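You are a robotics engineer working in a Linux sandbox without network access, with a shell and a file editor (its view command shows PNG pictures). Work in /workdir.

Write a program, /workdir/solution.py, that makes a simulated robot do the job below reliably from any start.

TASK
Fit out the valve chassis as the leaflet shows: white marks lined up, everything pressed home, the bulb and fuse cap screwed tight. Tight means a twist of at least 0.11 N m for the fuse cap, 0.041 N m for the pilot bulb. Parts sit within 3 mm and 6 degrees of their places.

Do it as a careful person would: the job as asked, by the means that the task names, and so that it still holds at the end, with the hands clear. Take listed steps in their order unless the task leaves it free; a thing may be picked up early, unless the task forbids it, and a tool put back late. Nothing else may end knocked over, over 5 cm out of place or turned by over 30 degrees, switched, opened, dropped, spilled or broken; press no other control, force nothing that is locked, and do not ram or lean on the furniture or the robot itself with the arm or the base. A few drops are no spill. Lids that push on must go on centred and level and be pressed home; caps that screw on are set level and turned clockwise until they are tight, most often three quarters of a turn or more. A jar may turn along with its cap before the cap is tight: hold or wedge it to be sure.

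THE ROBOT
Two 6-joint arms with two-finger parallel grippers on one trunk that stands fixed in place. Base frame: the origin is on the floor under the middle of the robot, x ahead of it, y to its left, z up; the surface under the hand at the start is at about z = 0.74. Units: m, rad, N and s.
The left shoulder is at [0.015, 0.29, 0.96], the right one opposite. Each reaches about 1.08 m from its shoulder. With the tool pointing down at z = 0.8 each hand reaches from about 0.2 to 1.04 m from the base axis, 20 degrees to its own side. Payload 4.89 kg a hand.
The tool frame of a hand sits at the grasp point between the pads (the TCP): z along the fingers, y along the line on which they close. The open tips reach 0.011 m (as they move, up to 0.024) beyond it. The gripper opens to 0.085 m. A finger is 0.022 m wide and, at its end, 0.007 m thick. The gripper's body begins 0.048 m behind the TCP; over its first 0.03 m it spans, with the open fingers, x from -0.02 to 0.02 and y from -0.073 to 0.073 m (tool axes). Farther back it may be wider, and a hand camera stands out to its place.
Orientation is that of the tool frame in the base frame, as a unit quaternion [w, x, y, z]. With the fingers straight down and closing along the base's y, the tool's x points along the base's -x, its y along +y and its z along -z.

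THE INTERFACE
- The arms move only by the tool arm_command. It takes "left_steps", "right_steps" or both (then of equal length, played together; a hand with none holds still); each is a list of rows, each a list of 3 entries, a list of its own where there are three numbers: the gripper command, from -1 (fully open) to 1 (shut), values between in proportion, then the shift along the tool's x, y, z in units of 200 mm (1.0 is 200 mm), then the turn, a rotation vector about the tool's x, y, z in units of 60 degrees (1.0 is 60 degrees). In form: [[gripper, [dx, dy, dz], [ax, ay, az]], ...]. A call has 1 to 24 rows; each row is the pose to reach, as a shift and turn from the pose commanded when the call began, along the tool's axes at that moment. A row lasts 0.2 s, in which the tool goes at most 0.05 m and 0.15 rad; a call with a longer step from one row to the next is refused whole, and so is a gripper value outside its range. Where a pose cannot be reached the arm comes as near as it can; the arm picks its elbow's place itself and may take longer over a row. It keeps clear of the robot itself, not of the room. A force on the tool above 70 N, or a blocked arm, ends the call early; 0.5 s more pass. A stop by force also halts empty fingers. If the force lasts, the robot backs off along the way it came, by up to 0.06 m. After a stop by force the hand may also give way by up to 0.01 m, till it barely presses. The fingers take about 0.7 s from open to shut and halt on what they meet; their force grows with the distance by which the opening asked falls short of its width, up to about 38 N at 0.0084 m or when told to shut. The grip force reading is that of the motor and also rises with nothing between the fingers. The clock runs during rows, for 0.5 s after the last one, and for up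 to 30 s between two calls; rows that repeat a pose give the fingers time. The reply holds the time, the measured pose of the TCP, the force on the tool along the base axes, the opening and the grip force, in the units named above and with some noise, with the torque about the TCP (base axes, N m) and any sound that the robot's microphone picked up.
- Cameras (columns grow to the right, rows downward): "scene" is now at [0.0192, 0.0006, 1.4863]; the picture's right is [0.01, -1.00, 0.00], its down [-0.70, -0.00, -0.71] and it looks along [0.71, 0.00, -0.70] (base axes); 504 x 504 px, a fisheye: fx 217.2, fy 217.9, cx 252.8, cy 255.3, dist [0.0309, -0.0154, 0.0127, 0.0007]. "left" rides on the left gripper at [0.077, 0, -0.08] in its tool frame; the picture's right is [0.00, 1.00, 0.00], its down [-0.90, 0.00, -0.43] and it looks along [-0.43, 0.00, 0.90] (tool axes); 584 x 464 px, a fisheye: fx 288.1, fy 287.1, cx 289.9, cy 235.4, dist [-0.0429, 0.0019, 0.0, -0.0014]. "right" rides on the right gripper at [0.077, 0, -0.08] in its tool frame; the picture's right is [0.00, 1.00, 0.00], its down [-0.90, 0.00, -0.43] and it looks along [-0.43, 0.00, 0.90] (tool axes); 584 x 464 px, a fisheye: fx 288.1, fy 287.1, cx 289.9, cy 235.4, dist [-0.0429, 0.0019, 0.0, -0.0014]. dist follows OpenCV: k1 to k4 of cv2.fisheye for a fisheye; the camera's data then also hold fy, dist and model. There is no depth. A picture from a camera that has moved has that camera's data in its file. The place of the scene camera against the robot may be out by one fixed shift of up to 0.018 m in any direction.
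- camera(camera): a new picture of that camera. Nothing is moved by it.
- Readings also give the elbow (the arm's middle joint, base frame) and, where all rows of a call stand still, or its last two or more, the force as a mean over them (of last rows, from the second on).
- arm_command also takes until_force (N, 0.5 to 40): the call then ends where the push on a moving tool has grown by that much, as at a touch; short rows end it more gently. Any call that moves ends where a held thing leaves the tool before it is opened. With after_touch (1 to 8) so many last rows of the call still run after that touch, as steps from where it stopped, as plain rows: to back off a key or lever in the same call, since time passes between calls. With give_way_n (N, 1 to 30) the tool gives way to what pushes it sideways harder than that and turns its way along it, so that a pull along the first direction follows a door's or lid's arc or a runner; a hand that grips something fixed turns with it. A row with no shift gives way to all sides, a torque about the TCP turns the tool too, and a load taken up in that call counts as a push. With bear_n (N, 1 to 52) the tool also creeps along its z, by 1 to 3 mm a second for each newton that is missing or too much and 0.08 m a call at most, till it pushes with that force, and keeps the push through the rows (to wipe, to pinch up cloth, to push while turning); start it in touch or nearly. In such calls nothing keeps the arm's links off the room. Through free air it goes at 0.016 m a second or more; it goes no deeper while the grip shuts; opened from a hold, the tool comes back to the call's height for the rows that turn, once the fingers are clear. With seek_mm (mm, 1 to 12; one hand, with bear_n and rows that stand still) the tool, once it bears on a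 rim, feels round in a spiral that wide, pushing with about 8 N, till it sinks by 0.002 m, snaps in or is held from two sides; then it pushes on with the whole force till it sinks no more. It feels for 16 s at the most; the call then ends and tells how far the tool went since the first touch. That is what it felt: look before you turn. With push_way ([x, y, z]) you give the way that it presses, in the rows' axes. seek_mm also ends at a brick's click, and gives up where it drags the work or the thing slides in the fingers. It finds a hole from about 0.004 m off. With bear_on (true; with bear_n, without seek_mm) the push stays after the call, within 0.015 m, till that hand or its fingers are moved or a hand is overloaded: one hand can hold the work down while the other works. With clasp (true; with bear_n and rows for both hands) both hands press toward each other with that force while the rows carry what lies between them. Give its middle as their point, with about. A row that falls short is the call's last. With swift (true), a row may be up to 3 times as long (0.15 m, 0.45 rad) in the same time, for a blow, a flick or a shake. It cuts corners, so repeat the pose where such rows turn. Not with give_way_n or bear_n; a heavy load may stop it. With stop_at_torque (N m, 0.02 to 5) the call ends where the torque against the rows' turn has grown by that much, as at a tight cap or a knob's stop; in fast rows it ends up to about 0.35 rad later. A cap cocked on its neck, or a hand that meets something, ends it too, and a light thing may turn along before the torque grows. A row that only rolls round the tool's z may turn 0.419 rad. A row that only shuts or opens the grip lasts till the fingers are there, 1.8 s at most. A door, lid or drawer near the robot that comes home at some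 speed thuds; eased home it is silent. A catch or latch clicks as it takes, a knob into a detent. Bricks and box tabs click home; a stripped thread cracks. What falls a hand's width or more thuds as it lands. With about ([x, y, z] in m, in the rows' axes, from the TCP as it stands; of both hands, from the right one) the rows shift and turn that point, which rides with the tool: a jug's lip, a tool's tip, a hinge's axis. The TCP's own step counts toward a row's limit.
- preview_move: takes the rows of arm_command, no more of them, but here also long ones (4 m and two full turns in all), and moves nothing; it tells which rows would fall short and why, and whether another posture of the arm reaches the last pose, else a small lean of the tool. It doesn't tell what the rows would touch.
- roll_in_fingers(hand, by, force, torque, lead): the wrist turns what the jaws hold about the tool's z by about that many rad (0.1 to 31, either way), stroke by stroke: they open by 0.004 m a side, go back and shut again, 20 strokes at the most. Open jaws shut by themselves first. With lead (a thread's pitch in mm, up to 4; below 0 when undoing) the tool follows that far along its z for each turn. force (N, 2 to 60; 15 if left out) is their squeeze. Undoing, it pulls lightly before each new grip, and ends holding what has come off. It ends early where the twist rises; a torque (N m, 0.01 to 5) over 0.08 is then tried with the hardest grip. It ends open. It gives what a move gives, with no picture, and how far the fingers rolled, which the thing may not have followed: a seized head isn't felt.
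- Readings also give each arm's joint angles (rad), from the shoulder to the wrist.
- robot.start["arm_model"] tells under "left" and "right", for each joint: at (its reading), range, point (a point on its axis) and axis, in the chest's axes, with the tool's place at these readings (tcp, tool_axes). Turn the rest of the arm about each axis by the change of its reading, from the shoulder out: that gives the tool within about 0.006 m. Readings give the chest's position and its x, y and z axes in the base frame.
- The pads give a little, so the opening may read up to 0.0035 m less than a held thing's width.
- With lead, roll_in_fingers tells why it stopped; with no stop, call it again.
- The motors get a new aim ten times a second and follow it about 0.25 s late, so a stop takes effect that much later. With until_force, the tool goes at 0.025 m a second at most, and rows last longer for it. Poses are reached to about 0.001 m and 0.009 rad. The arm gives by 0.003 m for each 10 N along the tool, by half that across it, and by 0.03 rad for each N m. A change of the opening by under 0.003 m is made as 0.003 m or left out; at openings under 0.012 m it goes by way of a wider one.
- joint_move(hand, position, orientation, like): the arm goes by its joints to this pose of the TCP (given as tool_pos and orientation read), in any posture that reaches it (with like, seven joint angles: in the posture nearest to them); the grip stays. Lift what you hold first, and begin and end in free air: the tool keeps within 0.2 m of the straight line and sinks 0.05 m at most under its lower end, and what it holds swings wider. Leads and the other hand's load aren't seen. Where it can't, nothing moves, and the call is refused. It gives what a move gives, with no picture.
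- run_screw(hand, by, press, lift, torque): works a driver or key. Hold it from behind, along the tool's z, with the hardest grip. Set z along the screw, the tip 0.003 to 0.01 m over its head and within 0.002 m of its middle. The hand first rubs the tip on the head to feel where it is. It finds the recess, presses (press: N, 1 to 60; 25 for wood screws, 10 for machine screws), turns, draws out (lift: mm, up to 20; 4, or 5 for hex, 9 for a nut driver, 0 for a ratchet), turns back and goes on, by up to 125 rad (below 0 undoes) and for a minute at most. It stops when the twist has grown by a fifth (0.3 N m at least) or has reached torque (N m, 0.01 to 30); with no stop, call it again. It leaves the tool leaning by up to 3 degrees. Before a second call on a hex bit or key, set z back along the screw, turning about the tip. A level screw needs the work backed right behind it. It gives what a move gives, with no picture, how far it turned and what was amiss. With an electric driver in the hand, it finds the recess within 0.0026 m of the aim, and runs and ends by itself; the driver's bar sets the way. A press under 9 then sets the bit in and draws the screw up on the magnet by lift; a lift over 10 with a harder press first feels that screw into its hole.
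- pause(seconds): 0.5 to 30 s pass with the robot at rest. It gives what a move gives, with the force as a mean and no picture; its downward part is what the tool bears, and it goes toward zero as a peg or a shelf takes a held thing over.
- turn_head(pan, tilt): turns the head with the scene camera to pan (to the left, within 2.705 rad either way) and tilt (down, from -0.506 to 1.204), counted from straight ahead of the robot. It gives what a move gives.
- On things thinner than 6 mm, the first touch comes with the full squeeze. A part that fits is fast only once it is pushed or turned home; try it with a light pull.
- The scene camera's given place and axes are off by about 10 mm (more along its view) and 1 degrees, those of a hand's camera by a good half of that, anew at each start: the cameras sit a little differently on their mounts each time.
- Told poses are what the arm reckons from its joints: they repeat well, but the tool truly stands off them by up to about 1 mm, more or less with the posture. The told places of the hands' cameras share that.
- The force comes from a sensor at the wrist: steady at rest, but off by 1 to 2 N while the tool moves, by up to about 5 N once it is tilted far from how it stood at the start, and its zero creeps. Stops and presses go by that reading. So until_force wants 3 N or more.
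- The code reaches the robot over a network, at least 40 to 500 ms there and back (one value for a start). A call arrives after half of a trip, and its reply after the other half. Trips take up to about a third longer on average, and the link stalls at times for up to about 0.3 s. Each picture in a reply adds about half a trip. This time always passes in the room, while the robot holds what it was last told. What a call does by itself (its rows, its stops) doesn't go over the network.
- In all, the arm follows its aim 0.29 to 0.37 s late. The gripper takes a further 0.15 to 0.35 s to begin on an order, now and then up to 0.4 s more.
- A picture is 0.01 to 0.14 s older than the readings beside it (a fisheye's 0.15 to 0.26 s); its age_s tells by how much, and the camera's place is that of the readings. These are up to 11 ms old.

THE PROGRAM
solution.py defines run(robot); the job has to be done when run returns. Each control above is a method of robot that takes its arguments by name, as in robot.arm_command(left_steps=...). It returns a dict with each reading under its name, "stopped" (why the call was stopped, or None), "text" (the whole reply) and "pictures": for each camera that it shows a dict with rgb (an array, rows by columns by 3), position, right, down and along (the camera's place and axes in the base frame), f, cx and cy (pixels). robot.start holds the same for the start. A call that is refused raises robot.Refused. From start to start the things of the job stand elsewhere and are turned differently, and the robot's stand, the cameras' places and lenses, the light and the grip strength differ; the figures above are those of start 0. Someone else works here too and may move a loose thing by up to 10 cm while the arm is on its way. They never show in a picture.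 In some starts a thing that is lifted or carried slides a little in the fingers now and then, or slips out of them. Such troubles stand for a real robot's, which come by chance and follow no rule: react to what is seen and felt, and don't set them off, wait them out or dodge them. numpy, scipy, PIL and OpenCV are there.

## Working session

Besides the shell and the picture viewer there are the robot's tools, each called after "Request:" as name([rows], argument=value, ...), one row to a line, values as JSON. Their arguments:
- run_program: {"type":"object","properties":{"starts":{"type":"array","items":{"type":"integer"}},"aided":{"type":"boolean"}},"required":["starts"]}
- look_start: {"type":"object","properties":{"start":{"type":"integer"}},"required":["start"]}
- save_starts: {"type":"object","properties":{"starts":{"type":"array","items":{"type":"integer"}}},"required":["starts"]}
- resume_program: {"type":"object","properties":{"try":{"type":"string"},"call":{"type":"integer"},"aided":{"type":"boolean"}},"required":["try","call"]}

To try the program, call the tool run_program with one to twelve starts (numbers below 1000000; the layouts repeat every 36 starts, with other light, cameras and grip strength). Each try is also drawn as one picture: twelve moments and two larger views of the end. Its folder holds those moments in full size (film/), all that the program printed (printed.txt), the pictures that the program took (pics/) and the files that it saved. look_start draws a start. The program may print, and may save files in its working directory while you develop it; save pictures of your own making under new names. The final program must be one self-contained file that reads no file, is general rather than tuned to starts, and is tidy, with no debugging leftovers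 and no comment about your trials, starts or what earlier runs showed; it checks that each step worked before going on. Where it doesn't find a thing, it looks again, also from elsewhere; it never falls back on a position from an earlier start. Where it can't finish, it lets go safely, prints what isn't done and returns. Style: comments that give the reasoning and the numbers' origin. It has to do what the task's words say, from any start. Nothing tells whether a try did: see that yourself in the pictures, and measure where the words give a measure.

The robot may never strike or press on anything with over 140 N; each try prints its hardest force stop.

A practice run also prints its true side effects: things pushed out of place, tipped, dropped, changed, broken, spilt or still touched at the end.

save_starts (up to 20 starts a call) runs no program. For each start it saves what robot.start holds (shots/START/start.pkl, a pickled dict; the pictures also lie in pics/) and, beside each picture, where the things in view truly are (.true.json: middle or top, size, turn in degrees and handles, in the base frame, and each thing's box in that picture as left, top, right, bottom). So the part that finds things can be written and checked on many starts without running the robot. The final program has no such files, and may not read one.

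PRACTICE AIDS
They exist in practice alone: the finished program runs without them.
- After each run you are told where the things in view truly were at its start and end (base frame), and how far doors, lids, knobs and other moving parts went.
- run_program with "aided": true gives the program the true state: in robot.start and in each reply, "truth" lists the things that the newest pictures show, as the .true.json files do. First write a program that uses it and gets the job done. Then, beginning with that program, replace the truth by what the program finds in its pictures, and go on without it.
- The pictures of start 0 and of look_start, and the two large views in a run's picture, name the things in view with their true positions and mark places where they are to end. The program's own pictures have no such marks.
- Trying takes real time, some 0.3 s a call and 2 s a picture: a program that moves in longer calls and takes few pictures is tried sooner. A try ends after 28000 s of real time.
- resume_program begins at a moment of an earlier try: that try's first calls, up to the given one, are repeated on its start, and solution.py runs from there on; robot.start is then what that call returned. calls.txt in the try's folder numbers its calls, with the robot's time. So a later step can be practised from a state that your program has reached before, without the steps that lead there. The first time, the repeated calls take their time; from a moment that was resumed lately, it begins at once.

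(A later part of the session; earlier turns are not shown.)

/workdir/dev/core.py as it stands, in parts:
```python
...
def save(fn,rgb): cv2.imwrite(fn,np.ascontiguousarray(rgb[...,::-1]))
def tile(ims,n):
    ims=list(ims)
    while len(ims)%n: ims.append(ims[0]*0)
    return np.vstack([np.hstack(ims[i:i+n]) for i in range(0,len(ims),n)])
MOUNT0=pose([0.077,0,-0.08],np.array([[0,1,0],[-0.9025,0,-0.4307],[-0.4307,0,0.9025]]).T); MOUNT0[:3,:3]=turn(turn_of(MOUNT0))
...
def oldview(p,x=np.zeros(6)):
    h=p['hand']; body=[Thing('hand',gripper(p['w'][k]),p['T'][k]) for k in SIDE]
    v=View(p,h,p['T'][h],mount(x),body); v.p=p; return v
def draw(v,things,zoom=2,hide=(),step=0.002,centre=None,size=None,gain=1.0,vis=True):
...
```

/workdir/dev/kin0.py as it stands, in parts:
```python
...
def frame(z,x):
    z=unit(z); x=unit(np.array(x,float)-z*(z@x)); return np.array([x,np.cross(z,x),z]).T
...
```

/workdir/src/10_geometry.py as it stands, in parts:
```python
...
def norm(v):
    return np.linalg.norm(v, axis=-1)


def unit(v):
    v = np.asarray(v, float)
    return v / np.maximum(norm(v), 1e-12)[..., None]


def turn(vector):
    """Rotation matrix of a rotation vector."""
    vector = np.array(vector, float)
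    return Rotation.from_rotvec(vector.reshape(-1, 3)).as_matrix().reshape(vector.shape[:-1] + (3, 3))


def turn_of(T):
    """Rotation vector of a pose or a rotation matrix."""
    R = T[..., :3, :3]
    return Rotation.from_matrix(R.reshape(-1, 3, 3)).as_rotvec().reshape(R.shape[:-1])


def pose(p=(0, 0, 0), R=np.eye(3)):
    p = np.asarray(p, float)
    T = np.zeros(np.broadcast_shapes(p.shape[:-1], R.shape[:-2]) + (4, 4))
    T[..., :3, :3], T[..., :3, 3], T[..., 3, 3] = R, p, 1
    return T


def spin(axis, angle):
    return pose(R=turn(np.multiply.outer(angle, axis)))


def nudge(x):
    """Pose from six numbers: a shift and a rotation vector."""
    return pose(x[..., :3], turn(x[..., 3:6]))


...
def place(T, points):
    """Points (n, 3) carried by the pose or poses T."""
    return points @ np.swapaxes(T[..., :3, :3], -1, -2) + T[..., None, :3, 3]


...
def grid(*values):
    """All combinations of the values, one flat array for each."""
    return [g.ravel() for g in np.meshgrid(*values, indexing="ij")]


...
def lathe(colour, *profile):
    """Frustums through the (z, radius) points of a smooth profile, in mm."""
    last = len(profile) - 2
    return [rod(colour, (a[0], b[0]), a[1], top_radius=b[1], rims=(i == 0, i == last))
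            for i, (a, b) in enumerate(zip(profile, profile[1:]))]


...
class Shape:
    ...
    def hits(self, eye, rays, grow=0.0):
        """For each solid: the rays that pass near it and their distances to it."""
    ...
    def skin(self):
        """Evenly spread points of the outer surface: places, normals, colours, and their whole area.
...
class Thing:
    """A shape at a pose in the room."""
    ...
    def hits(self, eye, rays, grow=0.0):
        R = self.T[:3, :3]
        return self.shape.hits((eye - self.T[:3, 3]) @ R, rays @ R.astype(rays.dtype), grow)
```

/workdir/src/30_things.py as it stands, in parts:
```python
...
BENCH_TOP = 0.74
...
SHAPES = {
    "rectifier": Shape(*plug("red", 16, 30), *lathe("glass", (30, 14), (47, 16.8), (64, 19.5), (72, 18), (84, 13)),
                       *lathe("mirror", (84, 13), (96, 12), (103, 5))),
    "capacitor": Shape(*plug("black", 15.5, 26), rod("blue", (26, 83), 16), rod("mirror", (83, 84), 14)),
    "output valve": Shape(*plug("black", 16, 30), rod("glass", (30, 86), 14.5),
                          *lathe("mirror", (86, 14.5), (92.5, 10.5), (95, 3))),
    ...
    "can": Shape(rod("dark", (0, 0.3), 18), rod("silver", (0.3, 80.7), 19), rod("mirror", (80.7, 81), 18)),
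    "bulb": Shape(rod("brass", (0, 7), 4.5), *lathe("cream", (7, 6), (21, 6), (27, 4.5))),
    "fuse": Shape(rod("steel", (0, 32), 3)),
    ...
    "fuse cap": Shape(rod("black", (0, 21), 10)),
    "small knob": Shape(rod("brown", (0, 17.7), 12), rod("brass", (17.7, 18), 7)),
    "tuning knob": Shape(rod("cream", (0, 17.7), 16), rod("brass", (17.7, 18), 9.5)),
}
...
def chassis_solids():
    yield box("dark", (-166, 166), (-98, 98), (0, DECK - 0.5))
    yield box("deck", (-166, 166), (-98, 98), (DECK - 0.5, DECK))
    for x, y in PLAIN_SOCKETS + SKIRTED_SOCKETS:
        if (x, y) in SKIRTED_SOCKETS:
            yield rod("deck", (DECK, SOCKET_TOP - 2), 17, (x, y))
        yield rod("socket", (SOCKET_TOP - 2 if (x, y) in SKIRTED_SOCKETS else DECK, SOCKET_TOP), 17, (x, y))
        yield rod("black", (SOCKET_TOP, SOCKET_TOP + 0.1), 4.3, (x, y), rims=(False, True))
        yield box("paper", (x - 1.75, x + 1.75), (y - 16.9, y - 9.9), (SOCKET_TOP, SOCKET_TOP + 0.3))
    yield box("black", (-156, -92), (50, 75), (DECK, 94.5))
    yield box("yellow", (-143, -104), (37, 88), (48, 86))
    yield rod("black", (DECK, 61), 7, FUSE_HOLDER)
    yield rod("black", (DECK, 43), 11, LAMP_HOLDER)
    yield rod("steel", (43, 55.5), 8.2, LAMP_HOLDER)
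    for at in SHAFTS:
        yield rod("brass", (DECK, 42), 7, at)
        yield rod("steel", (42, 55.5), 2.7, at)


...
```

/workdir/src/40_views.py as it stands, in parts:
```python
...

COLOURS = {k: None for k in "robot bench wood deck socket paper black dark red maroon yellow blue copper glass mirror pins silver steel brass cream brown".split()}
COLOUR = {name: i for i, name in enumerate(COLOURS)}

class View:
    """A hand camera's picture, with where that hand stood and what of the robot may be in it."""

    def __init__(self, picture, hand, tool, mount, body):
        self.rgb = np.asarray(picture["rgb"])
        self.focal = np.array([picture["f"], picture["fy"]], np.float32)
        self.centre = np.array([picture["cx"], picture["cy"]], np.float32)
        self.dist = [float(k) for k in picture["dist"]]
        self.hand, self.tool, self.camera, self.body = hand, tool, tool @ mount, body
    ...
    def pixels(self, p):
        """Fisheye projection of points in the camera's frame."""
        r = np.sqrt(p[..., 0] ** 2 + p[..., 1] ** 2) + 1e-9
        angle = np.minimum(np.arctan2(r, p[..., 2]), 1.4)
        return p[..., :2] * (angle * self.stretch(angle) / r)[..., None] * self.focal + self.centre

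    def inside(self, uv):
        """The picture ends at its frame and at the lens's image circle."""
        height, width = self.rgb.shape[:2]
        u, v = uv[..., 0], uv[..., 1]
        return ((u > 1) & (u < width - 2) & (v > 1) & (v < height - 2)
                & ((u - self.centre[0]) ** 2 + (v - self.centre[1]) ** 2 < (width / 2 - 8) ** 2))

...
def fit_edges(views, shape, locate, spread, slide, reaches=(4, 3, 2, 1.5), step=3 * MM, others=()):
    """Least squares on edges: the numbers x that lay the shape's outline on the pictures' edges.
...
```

View /workdir/tmp/a.png

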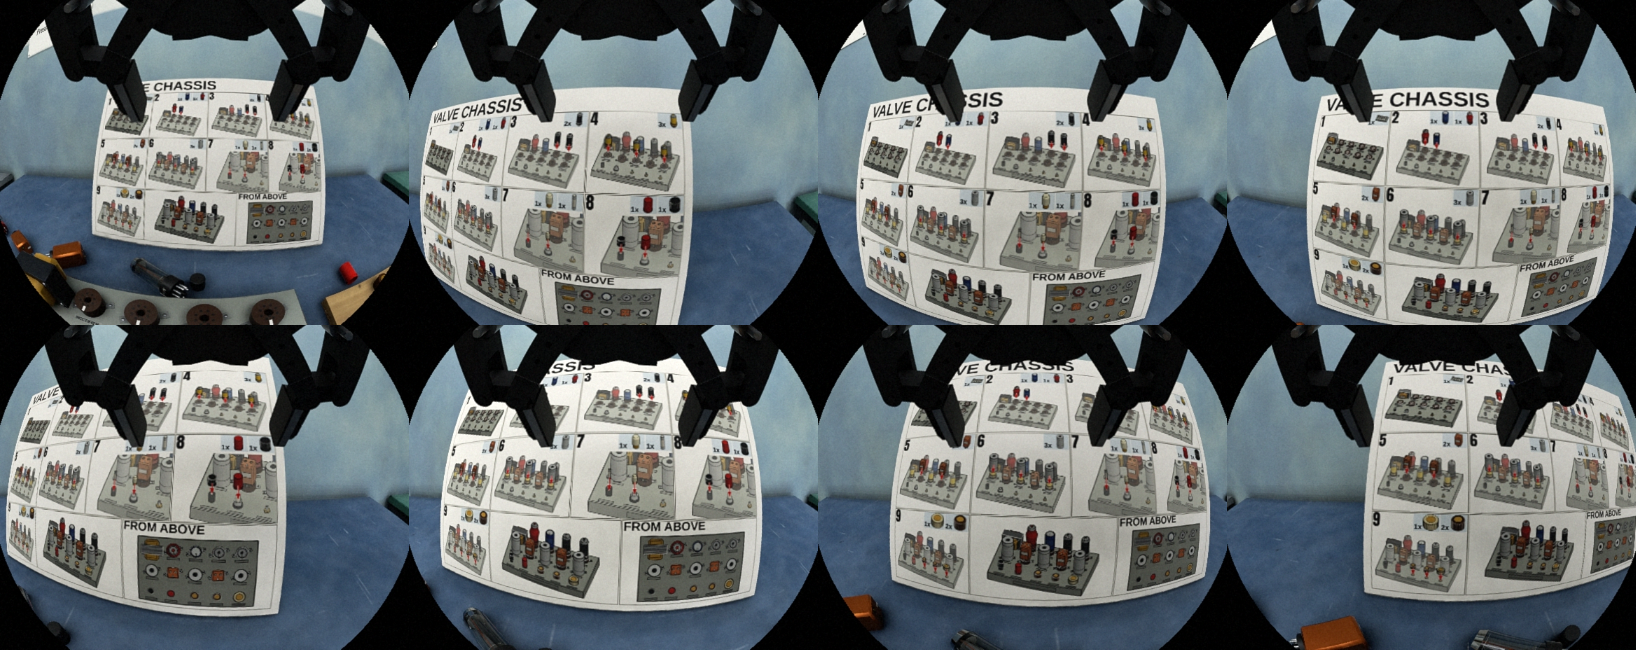

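```bash
cd /workdir; cat >> src/30_things.py <<'E'
SHAPES["rack"] = Shape(box("wood", (-93, 93), (-93, 93), (0, 20)),
                       *[rod("hole", (20, 20.1), 10.5, at, rims=(False, True))
                         for at in itertools.product((-62, 0, 62), repeat=2)])
SHAPES["board"] = Shape(box("wood", (-93, 93), (-93, 93), (0, 16)))
# An A3 sheet that leans back by 19 degrees on a like sheet; x points away from the reader.
SHAPES["leaflet"] = Shape(*[box("paper", (-2, 2), (-210, 210), (0, 297), pose(X * x * MM, turn(Y * lean * DEG)))
                            for x, lean in ((0, 19), (194, -19))])


def length_of(name):
    return max(s.T[2, 3] + s.half[2] for s in SHAPES[name].solids)
E
python - <<'E'
s=open('/workdir/src/30_things.py').read()
s=s.replace('''rod("brass", (0, 7), 4.5), *lathe("cream", (7, 6), (21, 6), (27, 4.5))''','''rod("brass", (0, 8), 4), *lathe("cream", (8, 6), (22, 6), (27, 4.5))''')
s=s.replace('''rod("brown", (0, 17.7), 12), rod("brass", (17.7, 18), 7)''','''rod("brown", (0, 17.7), 13), rod("brass", (17.7, 18), 7.8)''')
s=s.replace('''rod("cream", (0, 17.7), 16), rod("brass", (17.7, 18), 9.5)''','''rod("cream", (0, 17.7), 16.5), rod("brass", (17.7, 18), 10)''')
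s=s.replace('box("dark", (-166','box("side", (-166')
open('/workdir/src/30_things.py','w').write(s)
s=open('/workdir/src/40_views.py').read()
a=s.index('COLOURS = {'); b=s.index('class View:')
s=s[:a].rstrip()+'\n\n'+s[b:]
open('/workdir/src/40_views.py','w').write(s)
E
cat > src/45_colours.py <<'E'


# ---------------------------------------------------------------- finding things by their colours
# Each material as the cameras see it once the picture is scaled to give the bench its usual
# colour: a shaded and a lit sample, and the scatter about the line between them (in log units).

BENCH_COLOUR = np.array([70.0, 90.0, 115.0])
COLOURS = {
    "room": ((70, 78, 78), (190, 195, 190), 0.12),
    "robot": ((10, 10, 10), (90, 90, 90), 0.15),
    "bench": ((45, 60, 80), (85, 105, 130), 0.04),
    "wood": ((120, 90, 55), (200, 160, 110), 0.05),
    "hole": ((20, 15, 10), (70, 50, 30), 0.08),
    "deck": ((95, 100, 95), (180, 185, 180), 0.04),
    "side": ((40, 50, 58), (90, 100, 105), 0.07),
    "socket": ((20, 16, 15), (75, 58, 55), 0.06),
    "paper": ((110, 110, 105), (215, 210, 210), 0.06),
    "black": ((12, 12, 13), (45, 45, 50), 0.05),
    "dark": ((10, 10, 10), (40, 42, 45), 0.08),
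    "red": ((80, 14, 14), (165, 40, 40), 0.12),
    "maroon": ((50, 8, 8), (100, 14, 12), 0.12),
    "yellow": ((110, 75, 20), (200, 160, 65), 0.10),
    "blue": ((12, 22, 85), (60, 70, 160), 0.12),
    "copper": ((50, 16, 8), (160, 70, 25), 0.12),
    "glass": ((20, 24, 26), (65, 72, 80), 0.07),
    "mirror": ((25, 32, 40), (120, 130, 135), 0.12),
    "pins": ((25, 28, 30), (130, 130, 130), 0.2),
    "silver": ((80, 92, 100), (210, 215, 215), 0.05),
    "steel": ((85, 78, 70), (180, 175, 170), 0.08),
    "brass": ((85, 60, 12), (230, 180, 60), 0.12),
    "cream": ((120, 118, 95), (210, 205, 180), 0.05),
    "brown": ((28, 14, 12), (80, 45, 35), 0.08),
}
COLOUR = {name: i for i, name in enumerate(COLOURS)}
LEVELS = 56


def log_colour(rgb):
    return np.log(np.asarray(rgb, float) + 10)


@lru_cache(maxsize=None)
def colour_tables():
    """Log likelihood of each colour code for each material, as a thing's own and as its background.

    The tails are heavy (Student's t), for highlights and print. A background may also be
    covered by any other thing, so that a neighbour's pixels favour no one."""
    low, high = log_colour([0, 300])
    codes = np.stack(grid(*[np.linspace(low, high, LEVELS)] * 3), 1)
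    own = []
    for shaded, lit, scatter in COLOURS.values():
        shaded, lit = log_colour(shaded), log_colour(lit)
        cov = np.outer(lit - shaded, lit - shaded) / 7 + np.eye(3) * scatter ** 2
        d = codes - (shaded + lit) / 2
        own.append(-0.5 * np.log(np.linalg.det(cov)) - 4 * np.log1p(np.sum(d @ np.linalg.inv(cov) * d, 1) / 5))
    own = np.array(own, np.float32)
    return own, np.log(0.85 * np.exp(own) + 0.15 * np.exp(own).mean(0))


@lru_cache(maxsize=4)
def ray_grid(size, focal, centre, dist):
    """The ray of each block of 2 x 2 pixels, in the camera's frame."""
    v, u = grid(np.arange(0.5, size[0], 2), np.arange(0.5, size[1], 2))
    d = (np.stack([u, v], 1) - centre) / focal
    angles = np.linspace(0, 1.4, 200)
    angle = np.interp(norm(d), angles * np.polyval([*dist[::-1], 1], angles ** 2), angles)
    return np.c_[unit(d) * np.sin(angle)[:, None], np.cos(angle)].astype(np.float32)


class Sight:
    """A view set against the things known so far: for each pixel, what should lie there and how far off."""

    def __init__(self, view, things):
        self.view, self.eye = view, view.camera[:3, 3]
        self.height, self.width = view.rgb.shape[:2]
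        self.rays = ray_grid(view.rgb.shape[:2], tuple(view.focal), tuple(view.centre),
                             tuple(view.dist)) @ view.camera[:3, :3].T.astype(np.float32)
        v, u = grid(np.arange(0, self.height, 2), np.arange(0, self.width, 2))
        self.depth = np.where(view.inside(np.stack([u, v], 1)), 9.0, 0.0).astype(np.float32)
        self.material = np.full(len(self.depth), COLOUR["room"], np.uint8)
        for thing in view.body:
            self.add(thing, 2.5 * MM)
        for thing in things:
            self.add(thing)
        # Exposure and colour cast differ from picture to picture; the blue bench tells both.
        rgb = view.rgb[::2, ::2].reshape(-1, 3).astype(float)
        open_bench = (self.material == COLOUR["bench"]) & (self.depth > 0) & (self.depth < 0.7)
        blue = rgb[open_bench & (rgb[:, 2] > 1.25 * rgb[:, 0] + 5) & (rgb[:, 2] < 2.4 * rgb[:, 0])]
        gain = BENCH_COLOUR / np.median(blue, 0) if len(blue) > 300 else np.ones(3)
        low, high = log_colour([0, 300])
        smooth = cv2.GaussianBlur(view.rgb.astype(np.float32), (0, 0), 0.6)
        steps = np.rint((log_colour(smooth * gain) - low) / (high - low) * (LEVELS - 1)).clip(0, LEVELS - 1)
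        self.code = (steps @ [LEVELS ** 2, LEVELS, 1]).astype(np.int32).ravel()

    def add(self, thing, grow=0.0):
        for solid, near, depth in thing.hits(self.eye, self.rays, grow):
            front = depth < self.depth[near]
            self.depth[near[front]], self.material[near[front]] = depth[front], COLOUR[solid.colour]

    def evidence(self, p, colours):
        """For points in the camera's frame: whether they show, and the log odds of those materials there."""
        uv = self.view.pixels(p) + 0.5
        u = uv[..., 0].astype(np.int32).clip(0, self.width - 1)
        v = uv[..., 1].astype(np.int32).clip(0, self.height - 1)
        block, code = (v >> 1) * (self.width // 2) + (u >> 1), self.code[v * self.width + u]
        own, background = colour_tables()
        shows = np.sqrt(np.einsum("...i,...i", p, p)) < self.depth[block] + 3 * MM
        return shows, (own[colours, code] - background[self.material[block], code]).clip(-2.5, 2.0)

    def weigh(self, shape, T, samples):
        """The solid angle that each sample of the shape's skin fills at the poses T, and its evidence."""
        points, normals, colours = (a[:samples] for a in shape.skin[:3])
        seen_from = (inv(self.view.camera) @ T).astype(np.float32)
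        p = place(seen_from, points)
        facing = -np.einsum("...i,...i", p, normals @ np.swapaxes(seen_from[..., :3, :3], -1, -2))
        shows, odds = self.evidence(p, colours)
        area = shape.skin[3] / len(points)
        return np.maximum(facing, 0) * shows * area / np.einsum("...i,...i", p, p) ** 1.5, odds

    def faces(self, point):
        return bool(self.view.inside(self.view.pixels(place(inv(self.view.camera), point[None])))[0])


def merit(sights, shape, T, samples):
    """Sum of the evidence over all pixels that the shape would cover."""
    return sum(np.sum(np.prod(s.weigh(shape, T, samples), 0), -1) for s in sights)


def likeness(sights, shape, T):
    """Mean evidence over the shape (up to 2; over 1 for the right thing), and the pixels that it rests on."""
    weights, odds = np.concatenate([s.weigh(shape, T, 1500) for s in sights], -1)
    return float(weights @ odds / max(weights.sum(), 1e-9)), float(weights.sum() * sights[0].view.focal[0] ** 2)


def climb(value, x, spread, rounds, batch=48):
    """Cross-entropy search for a maximum near x: sample, keep the best, narrow."""
    x, spread = np.array(x, float), np.array(spread, float)
    for _ in range(rounds):
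        xs = x + spread * RANDOM.standard_normal((batch, len(x)))
        xs[0] = x
        best = xs[np.argsort(value(xs))[-batch // 6:]]
        x, spread = best.mean(0), 0.5 * spread + 0.5 * best.std(0)
    return x
E
cat > src/50_finding.py <<'E'


class Ground:
    """A map of the bench in 2 mm cells: the height of what a part can rest on."""
    CORNER, CELL, SIZE = np.array([0.25, -0.85]), 2 * MM, (480, 850)

    def __init__(self, things):
        self.height = np.full(self.SIZE, BENCH_TOP, np.float32)
        self.known = np.zeros(self.SIZE, np.uint8)
        for thing in things:
            if thing.name in ("bench", "rack", "board", "chassis"):
                body = thing.shape.solids[0]
                # A little smaller than it is, so that a part beside it isn't taken to rest on it.
                corners = place(thing.T @ body.T, (body.half - [2 * MM, 2 * MM, 0])
                                * [[-1, -1, 1], [1, -1, 1], [1, 1, 1], [-1, 1, 1]])
                outline = np.rint((corners[:, :2] - self.CORNER) / self.CELL).astype(np.int32)[:, ::-1]
                cv2.fillConvexPoly(self.height, outline, float(corners[0, 2]))
                cv2.fillConvexPoly(self.known, outline, 1)

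    def under(self, points):
        cell = np.rint((points[..., :2] - self.CORNER) / self.CELL).astype(int)
        return self.height[cell[..., 0].clip(0, self.SIZE[0] - 1), cell[..., 1].clip(0, self.SIZE[1] - 1)]

    def chart(self, sights, colour, lift, every, near=None):
        """Mean evidence for a material at some height over each few cells, and the places of those cells."""
        rows, columns = np.mgrid[:self.SIZE[0]:every, :self.SIZE[1]:every]
        points = np.dstack([np.dstack([rows, columns]) * self.CELL + self.CORNER, self.height[rows, columns] + lift])
        wanted = self.known[rows, columns] > 0
        if near is not None:
            wanted &= norm(points[..., :2] - near[0][:2]) < near[1]
        total, count = np.zeros((2, wanted.sum()))
        for sight in sights:
            p = place(inv(sight.view.camera), points[wanted]).astype(np.float32)
            shows, odds = sight.evidence(p, COLOUR[colour])
            weight = shows * np.minimum(0.3 / norm(p), 1) ** 2
            total, count = total + weight * odds, count + weight
        chart = np.full(rows.shape, -1.0)
        chart[wanted] = (total - 0.2) / (count + 0.2)
        return chart, points


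class Clue(NamedTuple):
    """How to start looking for a thing: a patch of this colour, this far along it and this wide (mm)."""
    colour: str
    along: float
    radius: float
    pitches: tuple = (90, 0)


# In the order of search: large and plainly coloured things first, so that their pixels are
# accounted for before smaller things of like colour are looked for.
CLUES = {
    "capacitor": Clue("blue", 55, 16), "coil": Clue("copper", 49, 16), "rectifier": Clue("red", 22, 16),
    "small valve": Clue("yellow", 22, 14), "can": Clue("silver", 40, 19, (90, 0, 180)),
    "output valve": Clue("black", 22, 16), "tuning knob": Clue("cream", 9, 16, (90, 0, 180)),
    "hood": Clue("red", 17, 10, (90, 0, 180)), "small knob": Clue("brown", 9, 12, (90, 0, 180)),
    "bulb": Clue("cream", 17, 6), "fuse cap": Clue("black", 10, 10), "fuse": Clue("steel", 22, 3),
}
FURNITURE = {"leaflet": Clue("paper", 0, 60), "chassis": Clue("deck", 40, 90),
             "rack": Clue("wood", 20, 90), "board": Clue("wood", 16, 90)}


def peaks(chart, points, width, count):
    smooth = ndimage.gaussian_filter(chart, width / 2)
    top = (smooth == ndimage.maximum_filter(smooth, int(2 * width) + 3)) & (smooth > -0.6)
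    return points[top][np.argsort(-smooth[top])[:count]]


def find_bench(sights):
    """The bench top: the smallest rectangle round the one large blue patch."""
    chart, points = Ground([ENDLESS_BENCH]).chart(sights, "bench", 0.0, 3)
    patches, _ = ndimage.label(ndimage.binary_opening(ndimage.gaussian_filter(chart, 1) > -0.5, iterations=2))
    if not patches.any():
        return None
    bench = points[patches == np.bincount(patches[patches > 0]).argmax()]
    centre, size, angle = cv2.minAreaRect(bench[:, :2].astype(np.float32))
    x, y = np.array(size) / 2 / MM
    return Thing("bench", Shape(box("bench", (-x, x), (-y, y), (-30, 0))),
                 pose([*centre, BENCH_TOP], turn(Z * angle * DEG)))


ENDLESS_BENCH = Thing("bench", Shape(box("bench", (-500, 2000), (-2000, 2000), (-300, 0))), pose(Z * BENCH_TOP))


def find_furniture(sights, ground, name):
    """The best upright pose of a large thing, or None."""
    shape, clue = SHAPES[name], FURNITURE[name]

    def poses(x):
        return pose(np.insert(x[..., :2], 2, BENCH_TOP, -1), turn(x[..., 2:] * Z))

    # The leaflet is read from the robot's side; the square boards repeat each quarter turn.
    headings = np.arange(*{"leaflet": (-45, 46), "chassis": (0, 360)}.get(name, (0, 90)), 15) * DEG
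    chart, points = ground.chart(sights, clue.colour, clue.along * MM, 5)
    starts = []
    for spot in peaks(chart, points, clue.radius / 10, 4):
        wide = 0.15 if name == "leaflet" else 0.03
        xs = np.stack(grid(*(c + np.arange(-wide, wide + MM, 0.03) for c in spot[:2]), headings), 1)
        values = merit(sights, shape, poses(xs), 400)
        starts += [xs[i] for i in np.argsort(-values)[:2]]
        starts.append(starts[-2] + [0, 0, np.pi * (name == "chassis")])
    found = [climb(lambda x: merit(sights, shape, poses(x), 500), x, [0.02, 0.02, 0.12], 5) for x in starts]
    if not found:
        return None
    x = found[np.argmax(merit(sights, shape, poses(np.array(found)), 2000))]
    T = poses(climb(lambda x: merit(sights, shape, poses(x), 2000), x, [0.006, 0.006, 0.04], 6))
    return Thing(name, shape, T) if likeness(sights, shape, T)[0] > 0.2 else None


class Resting:
    """Poses of a part that rests on the ground, by six numbers: x, y, heading, pitch, roll, sink."""

    def __init__(self, name, ground):
        self.shape, self.ground = SHAPES[name], ground
        self.origin = pose(-Z * CLUES[name].along * MM)
        eye = np.array([0.0, 1.0, 0.0])
        self.hull = np.vstack([s.outline(eye, 6 * MM)[0] for s in self.shape.solids] + [self.shape.skin[0][:100]])

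    def __call__(self, x):
        T = spin(Z, x[..., 2]) @ spin(Y, x[..., 3]) @ spin(Z, x[..., 4]) @ self.origin
        T[..., :2, 3] += x[..., :2]
        points = place(T, self.hull)
        T[..., 2, 3] += (self.ground.under(points) - points[..., 2]).max(-1) - x[..., 5]
        return T


def find_parts(sights, ground, name, count, near=None):
    """Up to count parts of this kind. Each is entered in the sights, so that nothing is found twice."""
    shape, clue, rest = SHAPES[name], CLUES[name], Resting(name, ground)
    size = clue.radius * MM
    every = 1 if size < 8 * MM else 2
    chart, points = ground.chart(sights, clue.colour, max(size, 5 * MM), every, near)
    attitudes = [(h, p * DEG) for p in clue.pitches for h in (np.arange(16) * np.pi / 8 if p == 90 else [0])]
    # The fuse comes standing in a well of its board, 12 mm deep.
    tries = np.array([(0, 0, h, p, 0, 0) for h, p in attitudes] + [(0, 0, 0, 0, 0, 12 * MM)] * (name == "fuse"))
    spread = np.array([size / 4 + MM, size / 4 + MM, 0.2, 0.15, 0.15 * (name == "coil"), MM])
    candidates = []
    for spot in peaks(chart, points, size / (every * ground.CELL), 2 * count + 3):
        facing = sorted((s for s in sights if s.faces(spot)), key=lambda s: norm(s.eye - spot))[:4]
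        if not facing:
            continue

        def value(x, samples=200):
            return merit(facing, shape, rest(x), samples)

        xs = tries + [*spot[:2], 0, 0, 0, 0]
        values, along = value(xs), rest(xs)[:, :3, 2]
        first = values.argmax()
        second = np.where(along @ along[first] < 0.3, values, -np.inf).argmax()
        for x in xs[[first, second]]:
            x = climb(value, x, spread, 4, 36)
            if likeness(facing, shape, rest(x))[0] > 0.2:
                x = climb(lambda x: value(x, 600), x, spread / 2.5, 5, 36)
                candidates.append((rest(x), facing))
    found = []
    while candidates and len(found) < count:
        marks = [likeness(facing, shape, T) for T, facing in candidates]
        best = np.argmax([like * min(pixels, 400 * size / MM) ** 0.25 for like, pixels in marks])
        if marks[best][0] < 0.3:
            break
        found.append(Thing(name, shape, candidates.pop(best)[0]))
        found[-1].marks = marks[best]
        for sight in sights:
            sight.add(found[-1], 1.5 * MM)
    return found
E
cat > /tmp/v.py <<'E'
import sys; sys.path.insert(0,'/workdir/dev')
from core import *
ims=[]
for st in range(10):
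    P=pickle.load(open(f'runs/006_start{st}/pics.pkl','rb'))
    t=time.time(); V=[oldview(P[i]) for i in (0,1,2,3,10,11)]
    S=[Sight(v,[ENDLESS_BENCH]) for v in V]
    for s in S: s.material[s.material==COLOUR['bench']]=COLOUR['room']
    bench=find_bench(S); things=[bench]
    S=[Sight(v,things) for v in V]; g=Ground(things); t1=time.time()
    out=[]
    for name in FURNITURE:
        f=find_furniture(S,g,name)
        if f:
            out.append('%s %s %.0f l%.2f'%(name,f.T[:2,3],np.degrees(turn_of(f.T)[2]),likeness(S,f.shape,f.T)[0])); things.append(f)
            for s in S: s.add(f)
    c=[x for x in P[0]['truth'] if x['name']=='valve chassis'][0]
    print(st,'%.1f %.1f'%(t1-t,time.time()-t1),bench.T[:2,3],bench.shape.solids[0].half[:2],'%.0f'%np.degrees(turn_of(bench.T)[2]),out,c['centre'][:2],c['yaw'])
    ims.append(draw(V[0],things,zoom=1,step=0.004)[::-1,::-1])
save('tmp/a.png',cv2.resize(tile(ims,4),None,fx=.8,fy=.8,interpolation=cv2.INTER_AREA))
E
python /tmp/v.py
```

```text
0 0.6 3.3 [ 0.829 -0.088] [0.282 0.702] 1 ['leaflet [ 0.842 -0.237] 80 l0.25', 'chassis [ 0.783 -0.074] -90 l1.24', 'rack [0.774 0.237] 0 l1.76', 'board [ 0.782 -0.381] -0 l1.02'] [0.783, -0.07] -90.0
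1 0.4 2.5 [ 0.805 -0.304] [0.492 0.207] 90 ['chassis [ 0.834 -0.12 ] -91 l1.13', 'rack [0.819 0.178] 4 l1.57', 'board [ 0.822 -0.435] 0 l1.35'] [0.831, -0.121] -90.0
2 0.4 2.6 [ 0.874 -0.028] [0.69 0.33] 90 ['leaflet [ 1.097 -0.034] 2 l0.52', 'chassis [ 0.785 -0.022] -91 l1.47', 'rack [0.779 0.287] 0 l1.78', 'board [ 0.777 -0.333] -0 l1.42'] [0.783, -0.02] -90.0
3 0.4 1.7 [0.85  0.371] [0.333 0.354] 90 ['leaflet [0.92  0.157] -54 l0.68', 'chassis [0.676 0.012] -180 l1.19', 'rack [0.728 0.328] -0 l1.59'] [0.68, 0.024] 180.0
4 0.4 2.7 [ 0.811 -0.067] [0.687 0.357] 90 ['leaflet [ 0.527 -0.068] -39 l0.93', 'chassis [1.088 0.021] -100 l0.27', 'rack [0.679 0.238] -1 l1.76', 'board [ 0.659 -0.371] 2 l1.15'] [0.683, -0.07] -90.0
5 0.4 3.2 [0.85  0.038] [0.696 0.354] 90 ['chassis [0.731 0.028] -90 l1.31', 'rack [0.726 0.335] -0 l1.54', 'board [ 0.719 -0.286] 3 l1.81'] [0.733, 0.03] -90.0
6 0.4 2.9 [ 0.877 -0.01 ] [0.69  0.327] 90 ['chassis [ 0.752 -0.006] -106 l1.34', 'rack [0.784 0.288] 0 l1.64', 'board [ 0.778 -0.329] -1 l1.49'] [0.748, -0.007] -105.0
7 0.4 3.1 [ 0.847 -0.118] [0.684 0.357] 90 ['leaflet [ 1.015 -0.059] -54 l0.45', 'chassis [ 0.725 -0.119] -90 l1.27', 'rack [0.719 0.191] 0 l1.62', 'board [ 0.753 -0.405] -5 l1.30'] [0.733, -0.12] -90.0
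8 0.4 2.7 [ 0.763 -0.076] [0.684 0.363] 90 ['leaflet [ 0.853 -0.027] 2 l0.53', 'chassis [ 0.659 -0.066] -99 l1.53', 'rack [0.623 0.241] 0 l1.79', 'board [ 0.642 -0.395] 77 l1.52'] [0.66, -0.067] -100.0
9 0.4 3.0 [ 0.877 -0.13 ] [0.684 0.327] 90 ['leaflet [ 0.651 -0.12 ] -42 l1.04', 'chassis [ 0.773 -0.117] -94 l1.16', 'rack [0.771 0.19 ] -0 l1.61', 'board [ 0.778 -0.427] -0 l1.42'] [0.783, -0.12] -90.0
```

```bash
cd /workdir; python - <<'E'
s=open('/workdir/src/50_finding.py').read()
s=s.replace('''FURNITURE = {"leaflet": Clue("paper", 0, 60), "chassis": Clue("deck", 40, 90),
             "rack": Clue("wood", 20, 90), "board": Clue("wood", 16, 90)}''','''FURNITURE = {"chassis": Clue("deck", 40, 90), "rack": Clue("wood", 20, 90), "board": Clue("wood", 16, 90),
             "leaflet": Clue("paper", 0, 60)}''')
s=s.replace('''    """The bench top: the smallest rectangle round the one large blue patch."""''','''    """The bench top: the smallest rectangle round the large blue patches."""''')
s=s.replace('''    bench = points[patches == np.bincount(patches[patches > 0]).argmax()]
''','''    sizes = np.bincount(patches[patches > 0])
    bench = points[sizes[patches] > 0.1 * sizes.max()]
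''')
s=s.replace('''    def poses(x):
        return pose(np.insert(x[..., :2], 2, BENCH_TOP, -1), turn(x[..., 2:] * Z))

''','').replace('poses(xs)','upright(xs)').replace('poses(x)','upright(x)').replace('poses(np.array','upright(np.array').replace('T = poses(','T = upright(')
s=s.replace('''def find_furniture(''','''def upright(x):
    """Pose on the bench from x, y and heading."""
    return pose(np.insert(x[..., :2], 2, BENCH_TOP, -1), turn(x[..., 2:3] * Z))


def find_furniture(''')
s+='''

def moved(T, x):
    """A standing thing's pose, shifted by x[:3] and turned about its own upright by x[3]."""
    return pose(x[..., :3]) @ T @ spin(Z, x[..., 3])


def calibrate(views, things, chassis):
    """The true mount of one hand's camera, and the chassis as that arm reckons it, from rolled views.

    A camera may sit 15 mm off its told place, too far for matching edges: colours come first."""
    mount = inv(views[0].tool) @ views[0].camera
    sights = [Sight(v, things) for v in views]

    def value(x):
        return sum(merit([s], chassis.shape, s.view.camera @ inv(s.view.tool @ pose(x[:, 4:]) @ mount)
                         @ moved(chassis.T, x), 1000) for s in sights)

    rough = climb(value, np.zeros(7), [0.008, 0.008, 0, 0.03, 0.007, 0.007, 0.008], 12, 60)
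    T, mount = moved(chassis.T, rough), pose(rough[4:]) @ mount
    fit = fit_edges(views, chassis.shape, lambda x, view: (view.tool @ mount @ nudge(x[4:]), moved(T, x)),
                    [0.004] * 3 + [0.02] + [0.004] * 3 + [0.02] * 3, slide=4, reaches=(4, 3, 2, 1.5))
    return mount @ nudge(fit.x[4:]), moved(T, fit.x), fit.support
'''
open('/workdir/src/50_finding.py','w').write(s)
s=open('/workdir/src/30_things.py').read()
s=s.replace("((0, 19), (194, -19))","((-97, 19), (97, -19))")
open('/workdir/src/30_things.py','w').write(s)
E
cat > dev/old1.py <<'E'
import sys; sys.path.insert(0,'/workdir/dev')
from core import *
out={}
for st in range(10):
    P=pickle.load(open(f'runs/006_start{st}/pics.pkl','rb'))
    V=[oldview(p) for p in P[:22]]; W=[V[i] for i in (0,1,2,3,10,11)]
    S=[Sight(v,[ENDLESS_BENCH]) for v in W]
    for s in S: s.material[s.material==COLOUR['bench']]=COLOUR['room']
    bench=find_bench(S); things=[bench]
    S=[Sight(v,things) for v in W]; g=Ground(things)
    ch=find_furniture(S,g,'chassis'); t=time.time(); M={}; C={}
    for h,W in (('left',V[12:17]),('right',V[17:22])):
        M[h],C[h],sup=calibrate(W,things,ch)
        print(st,h,(M[h]-MOUNT0)[:3,3]*1000,C[h][:3,3]*1000,'%.2f'%np.degrees(turn_of(C[h])[2]),sup.round(2))
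    ch.T=C['left'].copy(); ch.T[:3,3]=(C['left']+C['right'])[:3,3]/2; ch.T[2,3]=0.74
    for v in V: v.camera=pose(ch.T[:3,3]-C[v.hand][:3,3])@v.tool@M[v.hand]
    things.append(ch); t1=time.time()
    S=[Sight(v,things) for v in V[:13]+V[17:18]]
    for name in list(FURNITURE)[1:]:
        f=find_furniture(S if name=='leaflet' else S[2:12],g,name)
        if f:
            print('   ',name,f.T[:2,3],'%.0f l%.2f'%(np.degrees(turn_of(f.T)[2]),likeness(S,f.shape,f.T)[0]),end=''); things.append(f)
            for s in S: s.add(f)
    print('  t %.1f %.1f'%(t1-t,time.time()-t1))
    out[st]=([v.camera for v in V],[(t.name,t.T,t.shape.solids) for t in things])
pickle.dump(out,open('tmp/old1.pkl','wb'))
E
python dev/old1.py
```

```text
0 left [-5.543  0.965  0.929] [782.734 -69.902 742.397] -89.93 [0.82 0.81 0.85 0.83 0.63]
0 right [  6.611   2.926 -12.487] [783.477 -69.919 742.439] -90.15 [0.86 0.82 0.91 0.86 0.86]
    rack [0.774 0.24 ] -0 l1.78    board [ 0.775 -0.379] -1 l1.33    leaflet [ 1.098 -0.126] -4 l0.99  t 1.6 4.3
1 left [10.098 -3.53  -4.85 ] [ 830.829 -121.051  742.673] -89.59 [0.83 0.81 0.87 0.85 0.71]
1 right [  2.729   4.532 -10.252] [ 830.81  -119.943  743.047] -89.44 [0.84 0.82 0.9  0.85 0.87]
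    rack [0.811 0.178] 4 l1.79    board [ 0.824 -0.428] 0 l1.46    leaflet [ 1.17  -0.052] 5 l1.04  t 1.7 4.0
2 left [2.32  4.374 1.696] [783.647 -20.07  741.738] -89.90 [0.83 0.82 0.87 0.8  0.71]
2 right [-3.706 -0.081  6.172] [782.974 -19.924 740.942] -89.93 [0.83 0.81 0.89 0.84 0.85]
    rack [0.774 0.29 ] 0 l1.81    board [ 0.774 -0.329] -0 l1.48    leaflet [ 1.139 -0.019] 1 l1.19  t 1.9 3.9
3 left [-0.551  7.998  8.003] [680.089  24.734 740.338] 179.92 [0.83 0.84 0.83 0.85 0.74]
3 right [-0.232  3.675 -8.59 ] [679.417  24.194 737.209] 179.89 [0.86 0.85 0.81 0.86 0.85]
    rack [0.723 0.34 ] 0 l1.79    board [ 0.692 -0.279] 1 l1.68    leaflet [1.038 0.047] 14 l1.25  t 1.7 4.0
4 left [-0.77   2.421 -2.08 ] [683.454 -69.519 740.32 ] -90.01 [0.81 0.79 0.87 0.84 0.72]
4 right [-1.078  4.594 -7.475] [683.122 -69.109 742.41 ] -89.50 [0.6  0.66 0.89 0.85 0.85]
    rack [0.673 0.241] 0 l1.78    board [ 0.66  -0.366] 2 l1.42    leaflet [1.005 0.02 ] -1 l0.91  t 1.9 3.4
5 left [3.123 3.125 6.816] [733.204  30.224 732.751] -90.01 [0.78 0.73 0.85 0.84 0.55]
5 right [-7.246  0.683 -0.486] [732.812  30.28  750.33 ] -89.99 [0.86 0.84 0.9  0.87 0.88]
    rack [0.723 0.34 ] -0 l1.81    board [ 0.719 -0.284] 2 l1.77    leaflet [1.069 0.043] -2 l1.11  t 1.9 4.8
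6 left [-2.053  3.91  12.711] [747.725  -6.713 741.587] -105.04 [0.83 0.77 0.85 0.86 0.77]
6 right [  3.924  -1.776 -11.13 ] [747.794  -6.933 748.655] -104.88 [0.85 0.84 0.89 0.85 0.85]
    rack [0.773 0.29 ] -0 l1.78    board [ 0.772 -0.334] 89 l1.65    leaflet [ 1.083 -0.156] -2 l0.93  t 1.7 3.8
7 left [-10.031  -1.704   3.052] [ 732.982 -119.513  740.267] -89.93 [0.84 0.84 0.87 0.84 0.74]
7 right [-10.358  -2.674   8.787] [ 732.953 -120.109  739.697] -90.01 [0.82 0.84 0.9  0.86 0.87]
    rack [0.723 0.19 ] 0 l1.80    board [ 0.754 -0.409] 84 l1.34    leaflet [ 1.081 -0.097] 2 l0.92  t 1.8 4.1
8 left [-1.919 -2.118  1.201] [659.828 -66.617 738.708] -99.58 [0.83 0.83 0.87 0.85 0.78]
8 right [ 0.168 -0.537  3.073] [659.692 -66.506 744.46 ] -99.47 [0.84 0.82 0.91 0.85 0.86]
    rack [0.623 0.24 ] 0 l1.80    board [ 0.64  -0.394] 77 l1.55    leaflet [ 0.951 -0.025] 1 l1.16  t 1.9 4.9
9 left [-1.228 -1.475 -2.428] [ 782.582 -119.953  741.672] -90.02 [0.85 0.83 0.89 0.84 0.7 ]
9 right [-2.772 -1.923 -5.278] [ 782.443 -119.716  752.445] -90.06 [0.78 0.78 0.87 0.83 0.82]
    rack [0.773 0.19 ] 0 l1.76    board [ 0.776 -0.429] -0 l1.23    leaflet [ 1.061 -0.138] 4 l1.33  t 1.9 4.2
```

```bash
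cd /workdir; sed -i 's/^out={}/out={}\nimport core; core.__dict__.update(); exec(open("\/workdir\/src\/50_finding.py").read().replace("[0.004] * 3 + [0.02] + [0.004] * 3","[0.004, 0.004, 1e-6, 0.02] + [0.004] * 3"),globals())/' dev/old1.py; python dev/old1.py | grep -c rack; cat > dev/old2.py <<'E'
import sys; sys.path.insert(0,'/workdir/dev')
from core import *
D=pickle.load(open('tmp/old1.pkl','rb'))
COUNT={"capacitor":1,"coil":2,"rectifier":1,"small valve":3,"can":3,"output valve":2,"tuning knob":1,"hood":1,"small knob":2,"bulb":1,"fuse cap":1,"fuse":1}
TN={"capacitor":"smoothing capacitor","coil":"coil module","rectifier":"rectifier valve","can":"screening can","hood":"bulb hood","bulb":"pilot bulb","fuse":"long fuse"}
def load(st):
    P=pickle.load(open(f'runs/006_start{st}/pics.pkl','rb')); V=[oldview(p) for p in P[:22]]
    for v,c in zip(V,D[st][0]): v.camera=c
    things=[Thing(n,SHAPES.get(n) or Shape(*s),T) for n,T,s in D[st][1]]
    truth={(t['name'],tuple(t['centre'])):t for p in P for t in p['truth'] or []}.values()
    return V,things,list(truth)
def report(found,truth):
    out=[]
    for f in found:
        c=place(f.T,np.array([[0,0,length_of(f.name)/2]]))[0]; T=[t for t in truth if t['name']==TN.get(f.name,f.name)]
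        e=''
        if T:
            t=min(T,key=lambda t:norm(t['centre']-c)); e='e%.0f p%.0f'%(norm(t['centre']-c)*1000,np.degrees(np.arccos(f.T[2,2]))-t['tilt'])
        out.append('%s%s %.2f %s'%(f.name[0],f.name.split()[-1][:3],f.marks[0],e))
    return ' | '.join(out)
if __name__=='__main__':
    res={}; ims=[]
    for st in map(int,sys.argv[1:]):
        V,things,truth=load(st); t=time.time()
        S=[Sight(v,things) for v in V[2:14]+V[17:19]]; g=Ground(things); t1=time.time(); found=[]
        for name in CLUES: found+=find_parts(S,g,name,COUNT[name])
        print(st,'%.1f %.1f'%(t1-t,time.time()-t1),len(found),report(found,truth))
        res[st]=[(f.name,f.T) for f in found]
        for f in found:
            c=place(f.T,np.array([[0,0,length_of(f.name)/2]]))[0]; s=min((s for s in S if s.faces(c) and likeness([s],f.shape,f.T)[1]>20),key=lambda s:norm(s.eye-c))
            ims.append(draw(s.view,[f],zoom=1,step=0.004,centre=c,size=(100,100),gain=1.3))
        ims+=[ims[0]*0]*(19-len(found))
    pickle.dump(res,open('tmp/old2.pkl','wb')); save('tmp/a.png',tile(ims,19))
E
python dev/old2.py 0 1 2 3 4 5 6 7 8 9
```

```text
10
0 0.8 5.3 19 ccap 1.32 e2 p-3 | ccoi 1.20 e3 p-2 | ccoi 1.10 e3 p-1 | rrec 0.83 e0 p1 | sval 0.97 e1 p1 | sval 0.94 e1 p-2 | sval 0.80 e3 p-0 | ccan 1.84 e322 p-12 | ccan 1.45 e2 p1 | ccan 1.23 e1 p2 | oval 1.49 e3 p-2 | oval 1.87 e514 p-22 | tkno 1.07  | hhoo 1.84 e1 p-0 | skno 1.25  | skno 1.02  | bbul 1.21 e1 p-8 | fcap 1.88 e472 p95 | ffus 1.92 e87 p120
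1 0.7 4.7 19 ccap 1.50 e1 p-1 | ccoi 0.85 e1 p-4 | ccoi 0.74 e2 p-0 | rrec 0.85 e0 p1 | sval 1.08 e2 p-0 | sval 0.96 e1 p-1 | sval 0.79 e3 p1 | ccan 1.33 e3 p-0 | ccan 1.17 e4 p0 | ccan 1.16 e1 p-2 | oval 1.79 e680 p-64 | oval 1.39 e3 p-1 | tkno 1.47  | hhoo 1.75 e1 p-3 | skno 1.14  | skno 0.95  | bbul 1.40 e0 p3 | fcap 1.82 e817 p84 | ffus 1.74 e78 p108
2 0.7 5.1 19 ccap 1.28 e1 p-2 | ccoi 1.04 e1 p-2 | ccoi 0.77 e2 p-9 | rrec 0.86 e3 p6 | sval 1.02 e2 p-0 | sval 0.93 e2 p-0 | sval 0.92 e2 p-1 | ccan 1.57 e1 p-1 | ccan 1.47 e3 p3 | ccan 1.71 e230 p1 | oval 1.75 e236 p11 | oval 1.81 e1181 p-8 | tkno 0.93  | hhoo 1.86 e1 p-2 | skno 0.61  | skno 1.05  | bbul 1.20 e1 p-4 | fcap 1.86 e814 p92 | ffus 1.83 e95 p56
3 0.7 5.1 19 ccap 1.40 e1 p-1 | ccoi 0.77 e5 p-2 | ccoi 0.57 e2 p-8 | rrec 0.98 e2 p-1 | sval 1.07 e2 p-3 | sval 1.02 e2 p0 | sval 0.60 e1 p-2 | ccan 1.67 e2 p-2 | ccan 1.58 e2 p-0 | ccan 1.67 e341 p-0 | oval 1.24 e1 p1 | oval 1.65 e302 p-34 | tkno 1.93  | hhoo 1.70 e0 p-4 | skno 1.12 e317 p86 | skno 0.49 e116 p86 | bbul 1.80 e436 p8 | fcap 1.80 e844 p101 | ffus 1.76 e102 p65
4 0.7 4.8 17 ccap 1.39 e0 p-2 | ccoi 1.01 e3 p-11 | ccoi 0.55 e3 p-5 | rrec 0.85 e1 p1 | sval 1.08 e3 p-2 | sval 0.82 e2 p-1 | sval 0.77 e3 p-4 | ccan 1.69 e2 p-0 | ccan 1.43 e1 p-1 | ccan 1.54 e396 p3 | oval 1.90 e327 p-8 | oval 1.76 e1036 p-12 | tkno 1.91  | hhoo 1.78 e1 p-1 | bbul 1.92 e512 p-11 | fcap 1.76 e490 p90 | ffus 1.99 e57 p116
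5 0.7 5.0 18 ccap 1.46 e2 p-2 | ccoi 1.06 e2 p-6 | ccoi 0.39 e3 p1 | rrec 0.66 e2 p2 | sval 0.90 e3 p0 | sval 0.70 e5 p-5 | ccan 1.57 e5 p-6 | ccan 1.48 e4 p4 | ccan 1.40 e1 p0 | oval 1.81 e478 p4 | oval 1.68 e440 p-12 | tkno 1.56  | hhoo 1.72 e2 p-6 | skno 0.78  | skno 0.47  | bbul 1.35 e1 p-1 | fcap 1.59 e635 p110 | ffus 1.85 e202 p77
6 0.6 4.7 19 ccap 1.27 e1 p-3 | ccoi 1.22 e1 p-6 | ccoi 0.51 e3 p-9 | rrec 0.91 e1 p3 | sval 0.97 e2 p0 | sval 0.93 e1 p0 | sval 0.81 e3 p-6 | ccan 1.57 e1 p-1 | ccan 1.52 e1 p-1 | ccan 0.96 e5 p-49 | oval 1.47 e3 p-0 | oval 1.90 e523 p-6 | tkno 1.92  | hhoo 1.76 e1 p-2 | skno 1.22  | skno 0.40  | bbul 1.60 e0 p-4 | fcap 1.76 e418 p94 | ffus 1.87 e225 p107
7 0.7 4.9 19 ccap 1.12 e1 p-2 | ccoi 0.87 e1 p-7 | ccoi 0.73 e2 p-9 | rrec 1.00 e1 p-1 | sval 1.08 e1 p-1 | sval 1.02 e1 p1 | sval 0.96 e2 p-0 | ccan 1.42 e2 p-1 | ccan 1.85 e408 p16 | ccan 1.39 e365 p-6 | oval 1.91 e415 p-6 | oval 1.37 e4 p1 | tkno 1.62  | hhoo 1.47 e1 p-178 | skno 0.64 e284 p5 | skno 1.09 e380 p95 | bbul 1.57 e328 p10 | fcap 1.87 e708 p77 | ffus 2.00 e141 p105
8 0.7 4.8 18 ccap 1.38 e1 p-0 | ccoi 0.91 e2 p-3 | ccoi 0.63 e2 p-2 | rrec 0.66 e1 p2 | sval 1.02 e2 p0 | sval 0.86 e1 p-0 | sval 0.72 e3 p-1 | ccan 1.71 e1 p-1 | ccan 1.47 e1 p0 | ccan 1.81 e285 p-9 | oval 1.84 e808 p-16 | oval 1.70 e863 p-70 | tkno 1.91  | hhoo 1.70 e1 p0 | skno 0.32  | bbul 1.68 e547 p9 | fcap 1.78 e529 p114 | ffus 1.97 e169 p83
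9 0.7 4.7 17 ccap 1.40 e1 p-1 | ccoi 0.97 e5 p-34 | ccoi 0.59 e2 p-6 | rrec 0.88 e2 p-0 | sval 0.98 e1 p-2 | sval 0.88 e2 p-3 | sval 0.66 e1 p1 | ccan 1.66 e1 p0 | ccan 1.66 e238 p3 | ccan 1.36 e1 p1 | oval 1.82 e896 p-32 | oval 1.92 e915 p17 | tkno 1.89  | hhoo 1.81 e1 p-4 | bbul 1.49 e405 p10 | fcap 1.64 e733 p107 | ffus 2.00 e163 p106
```

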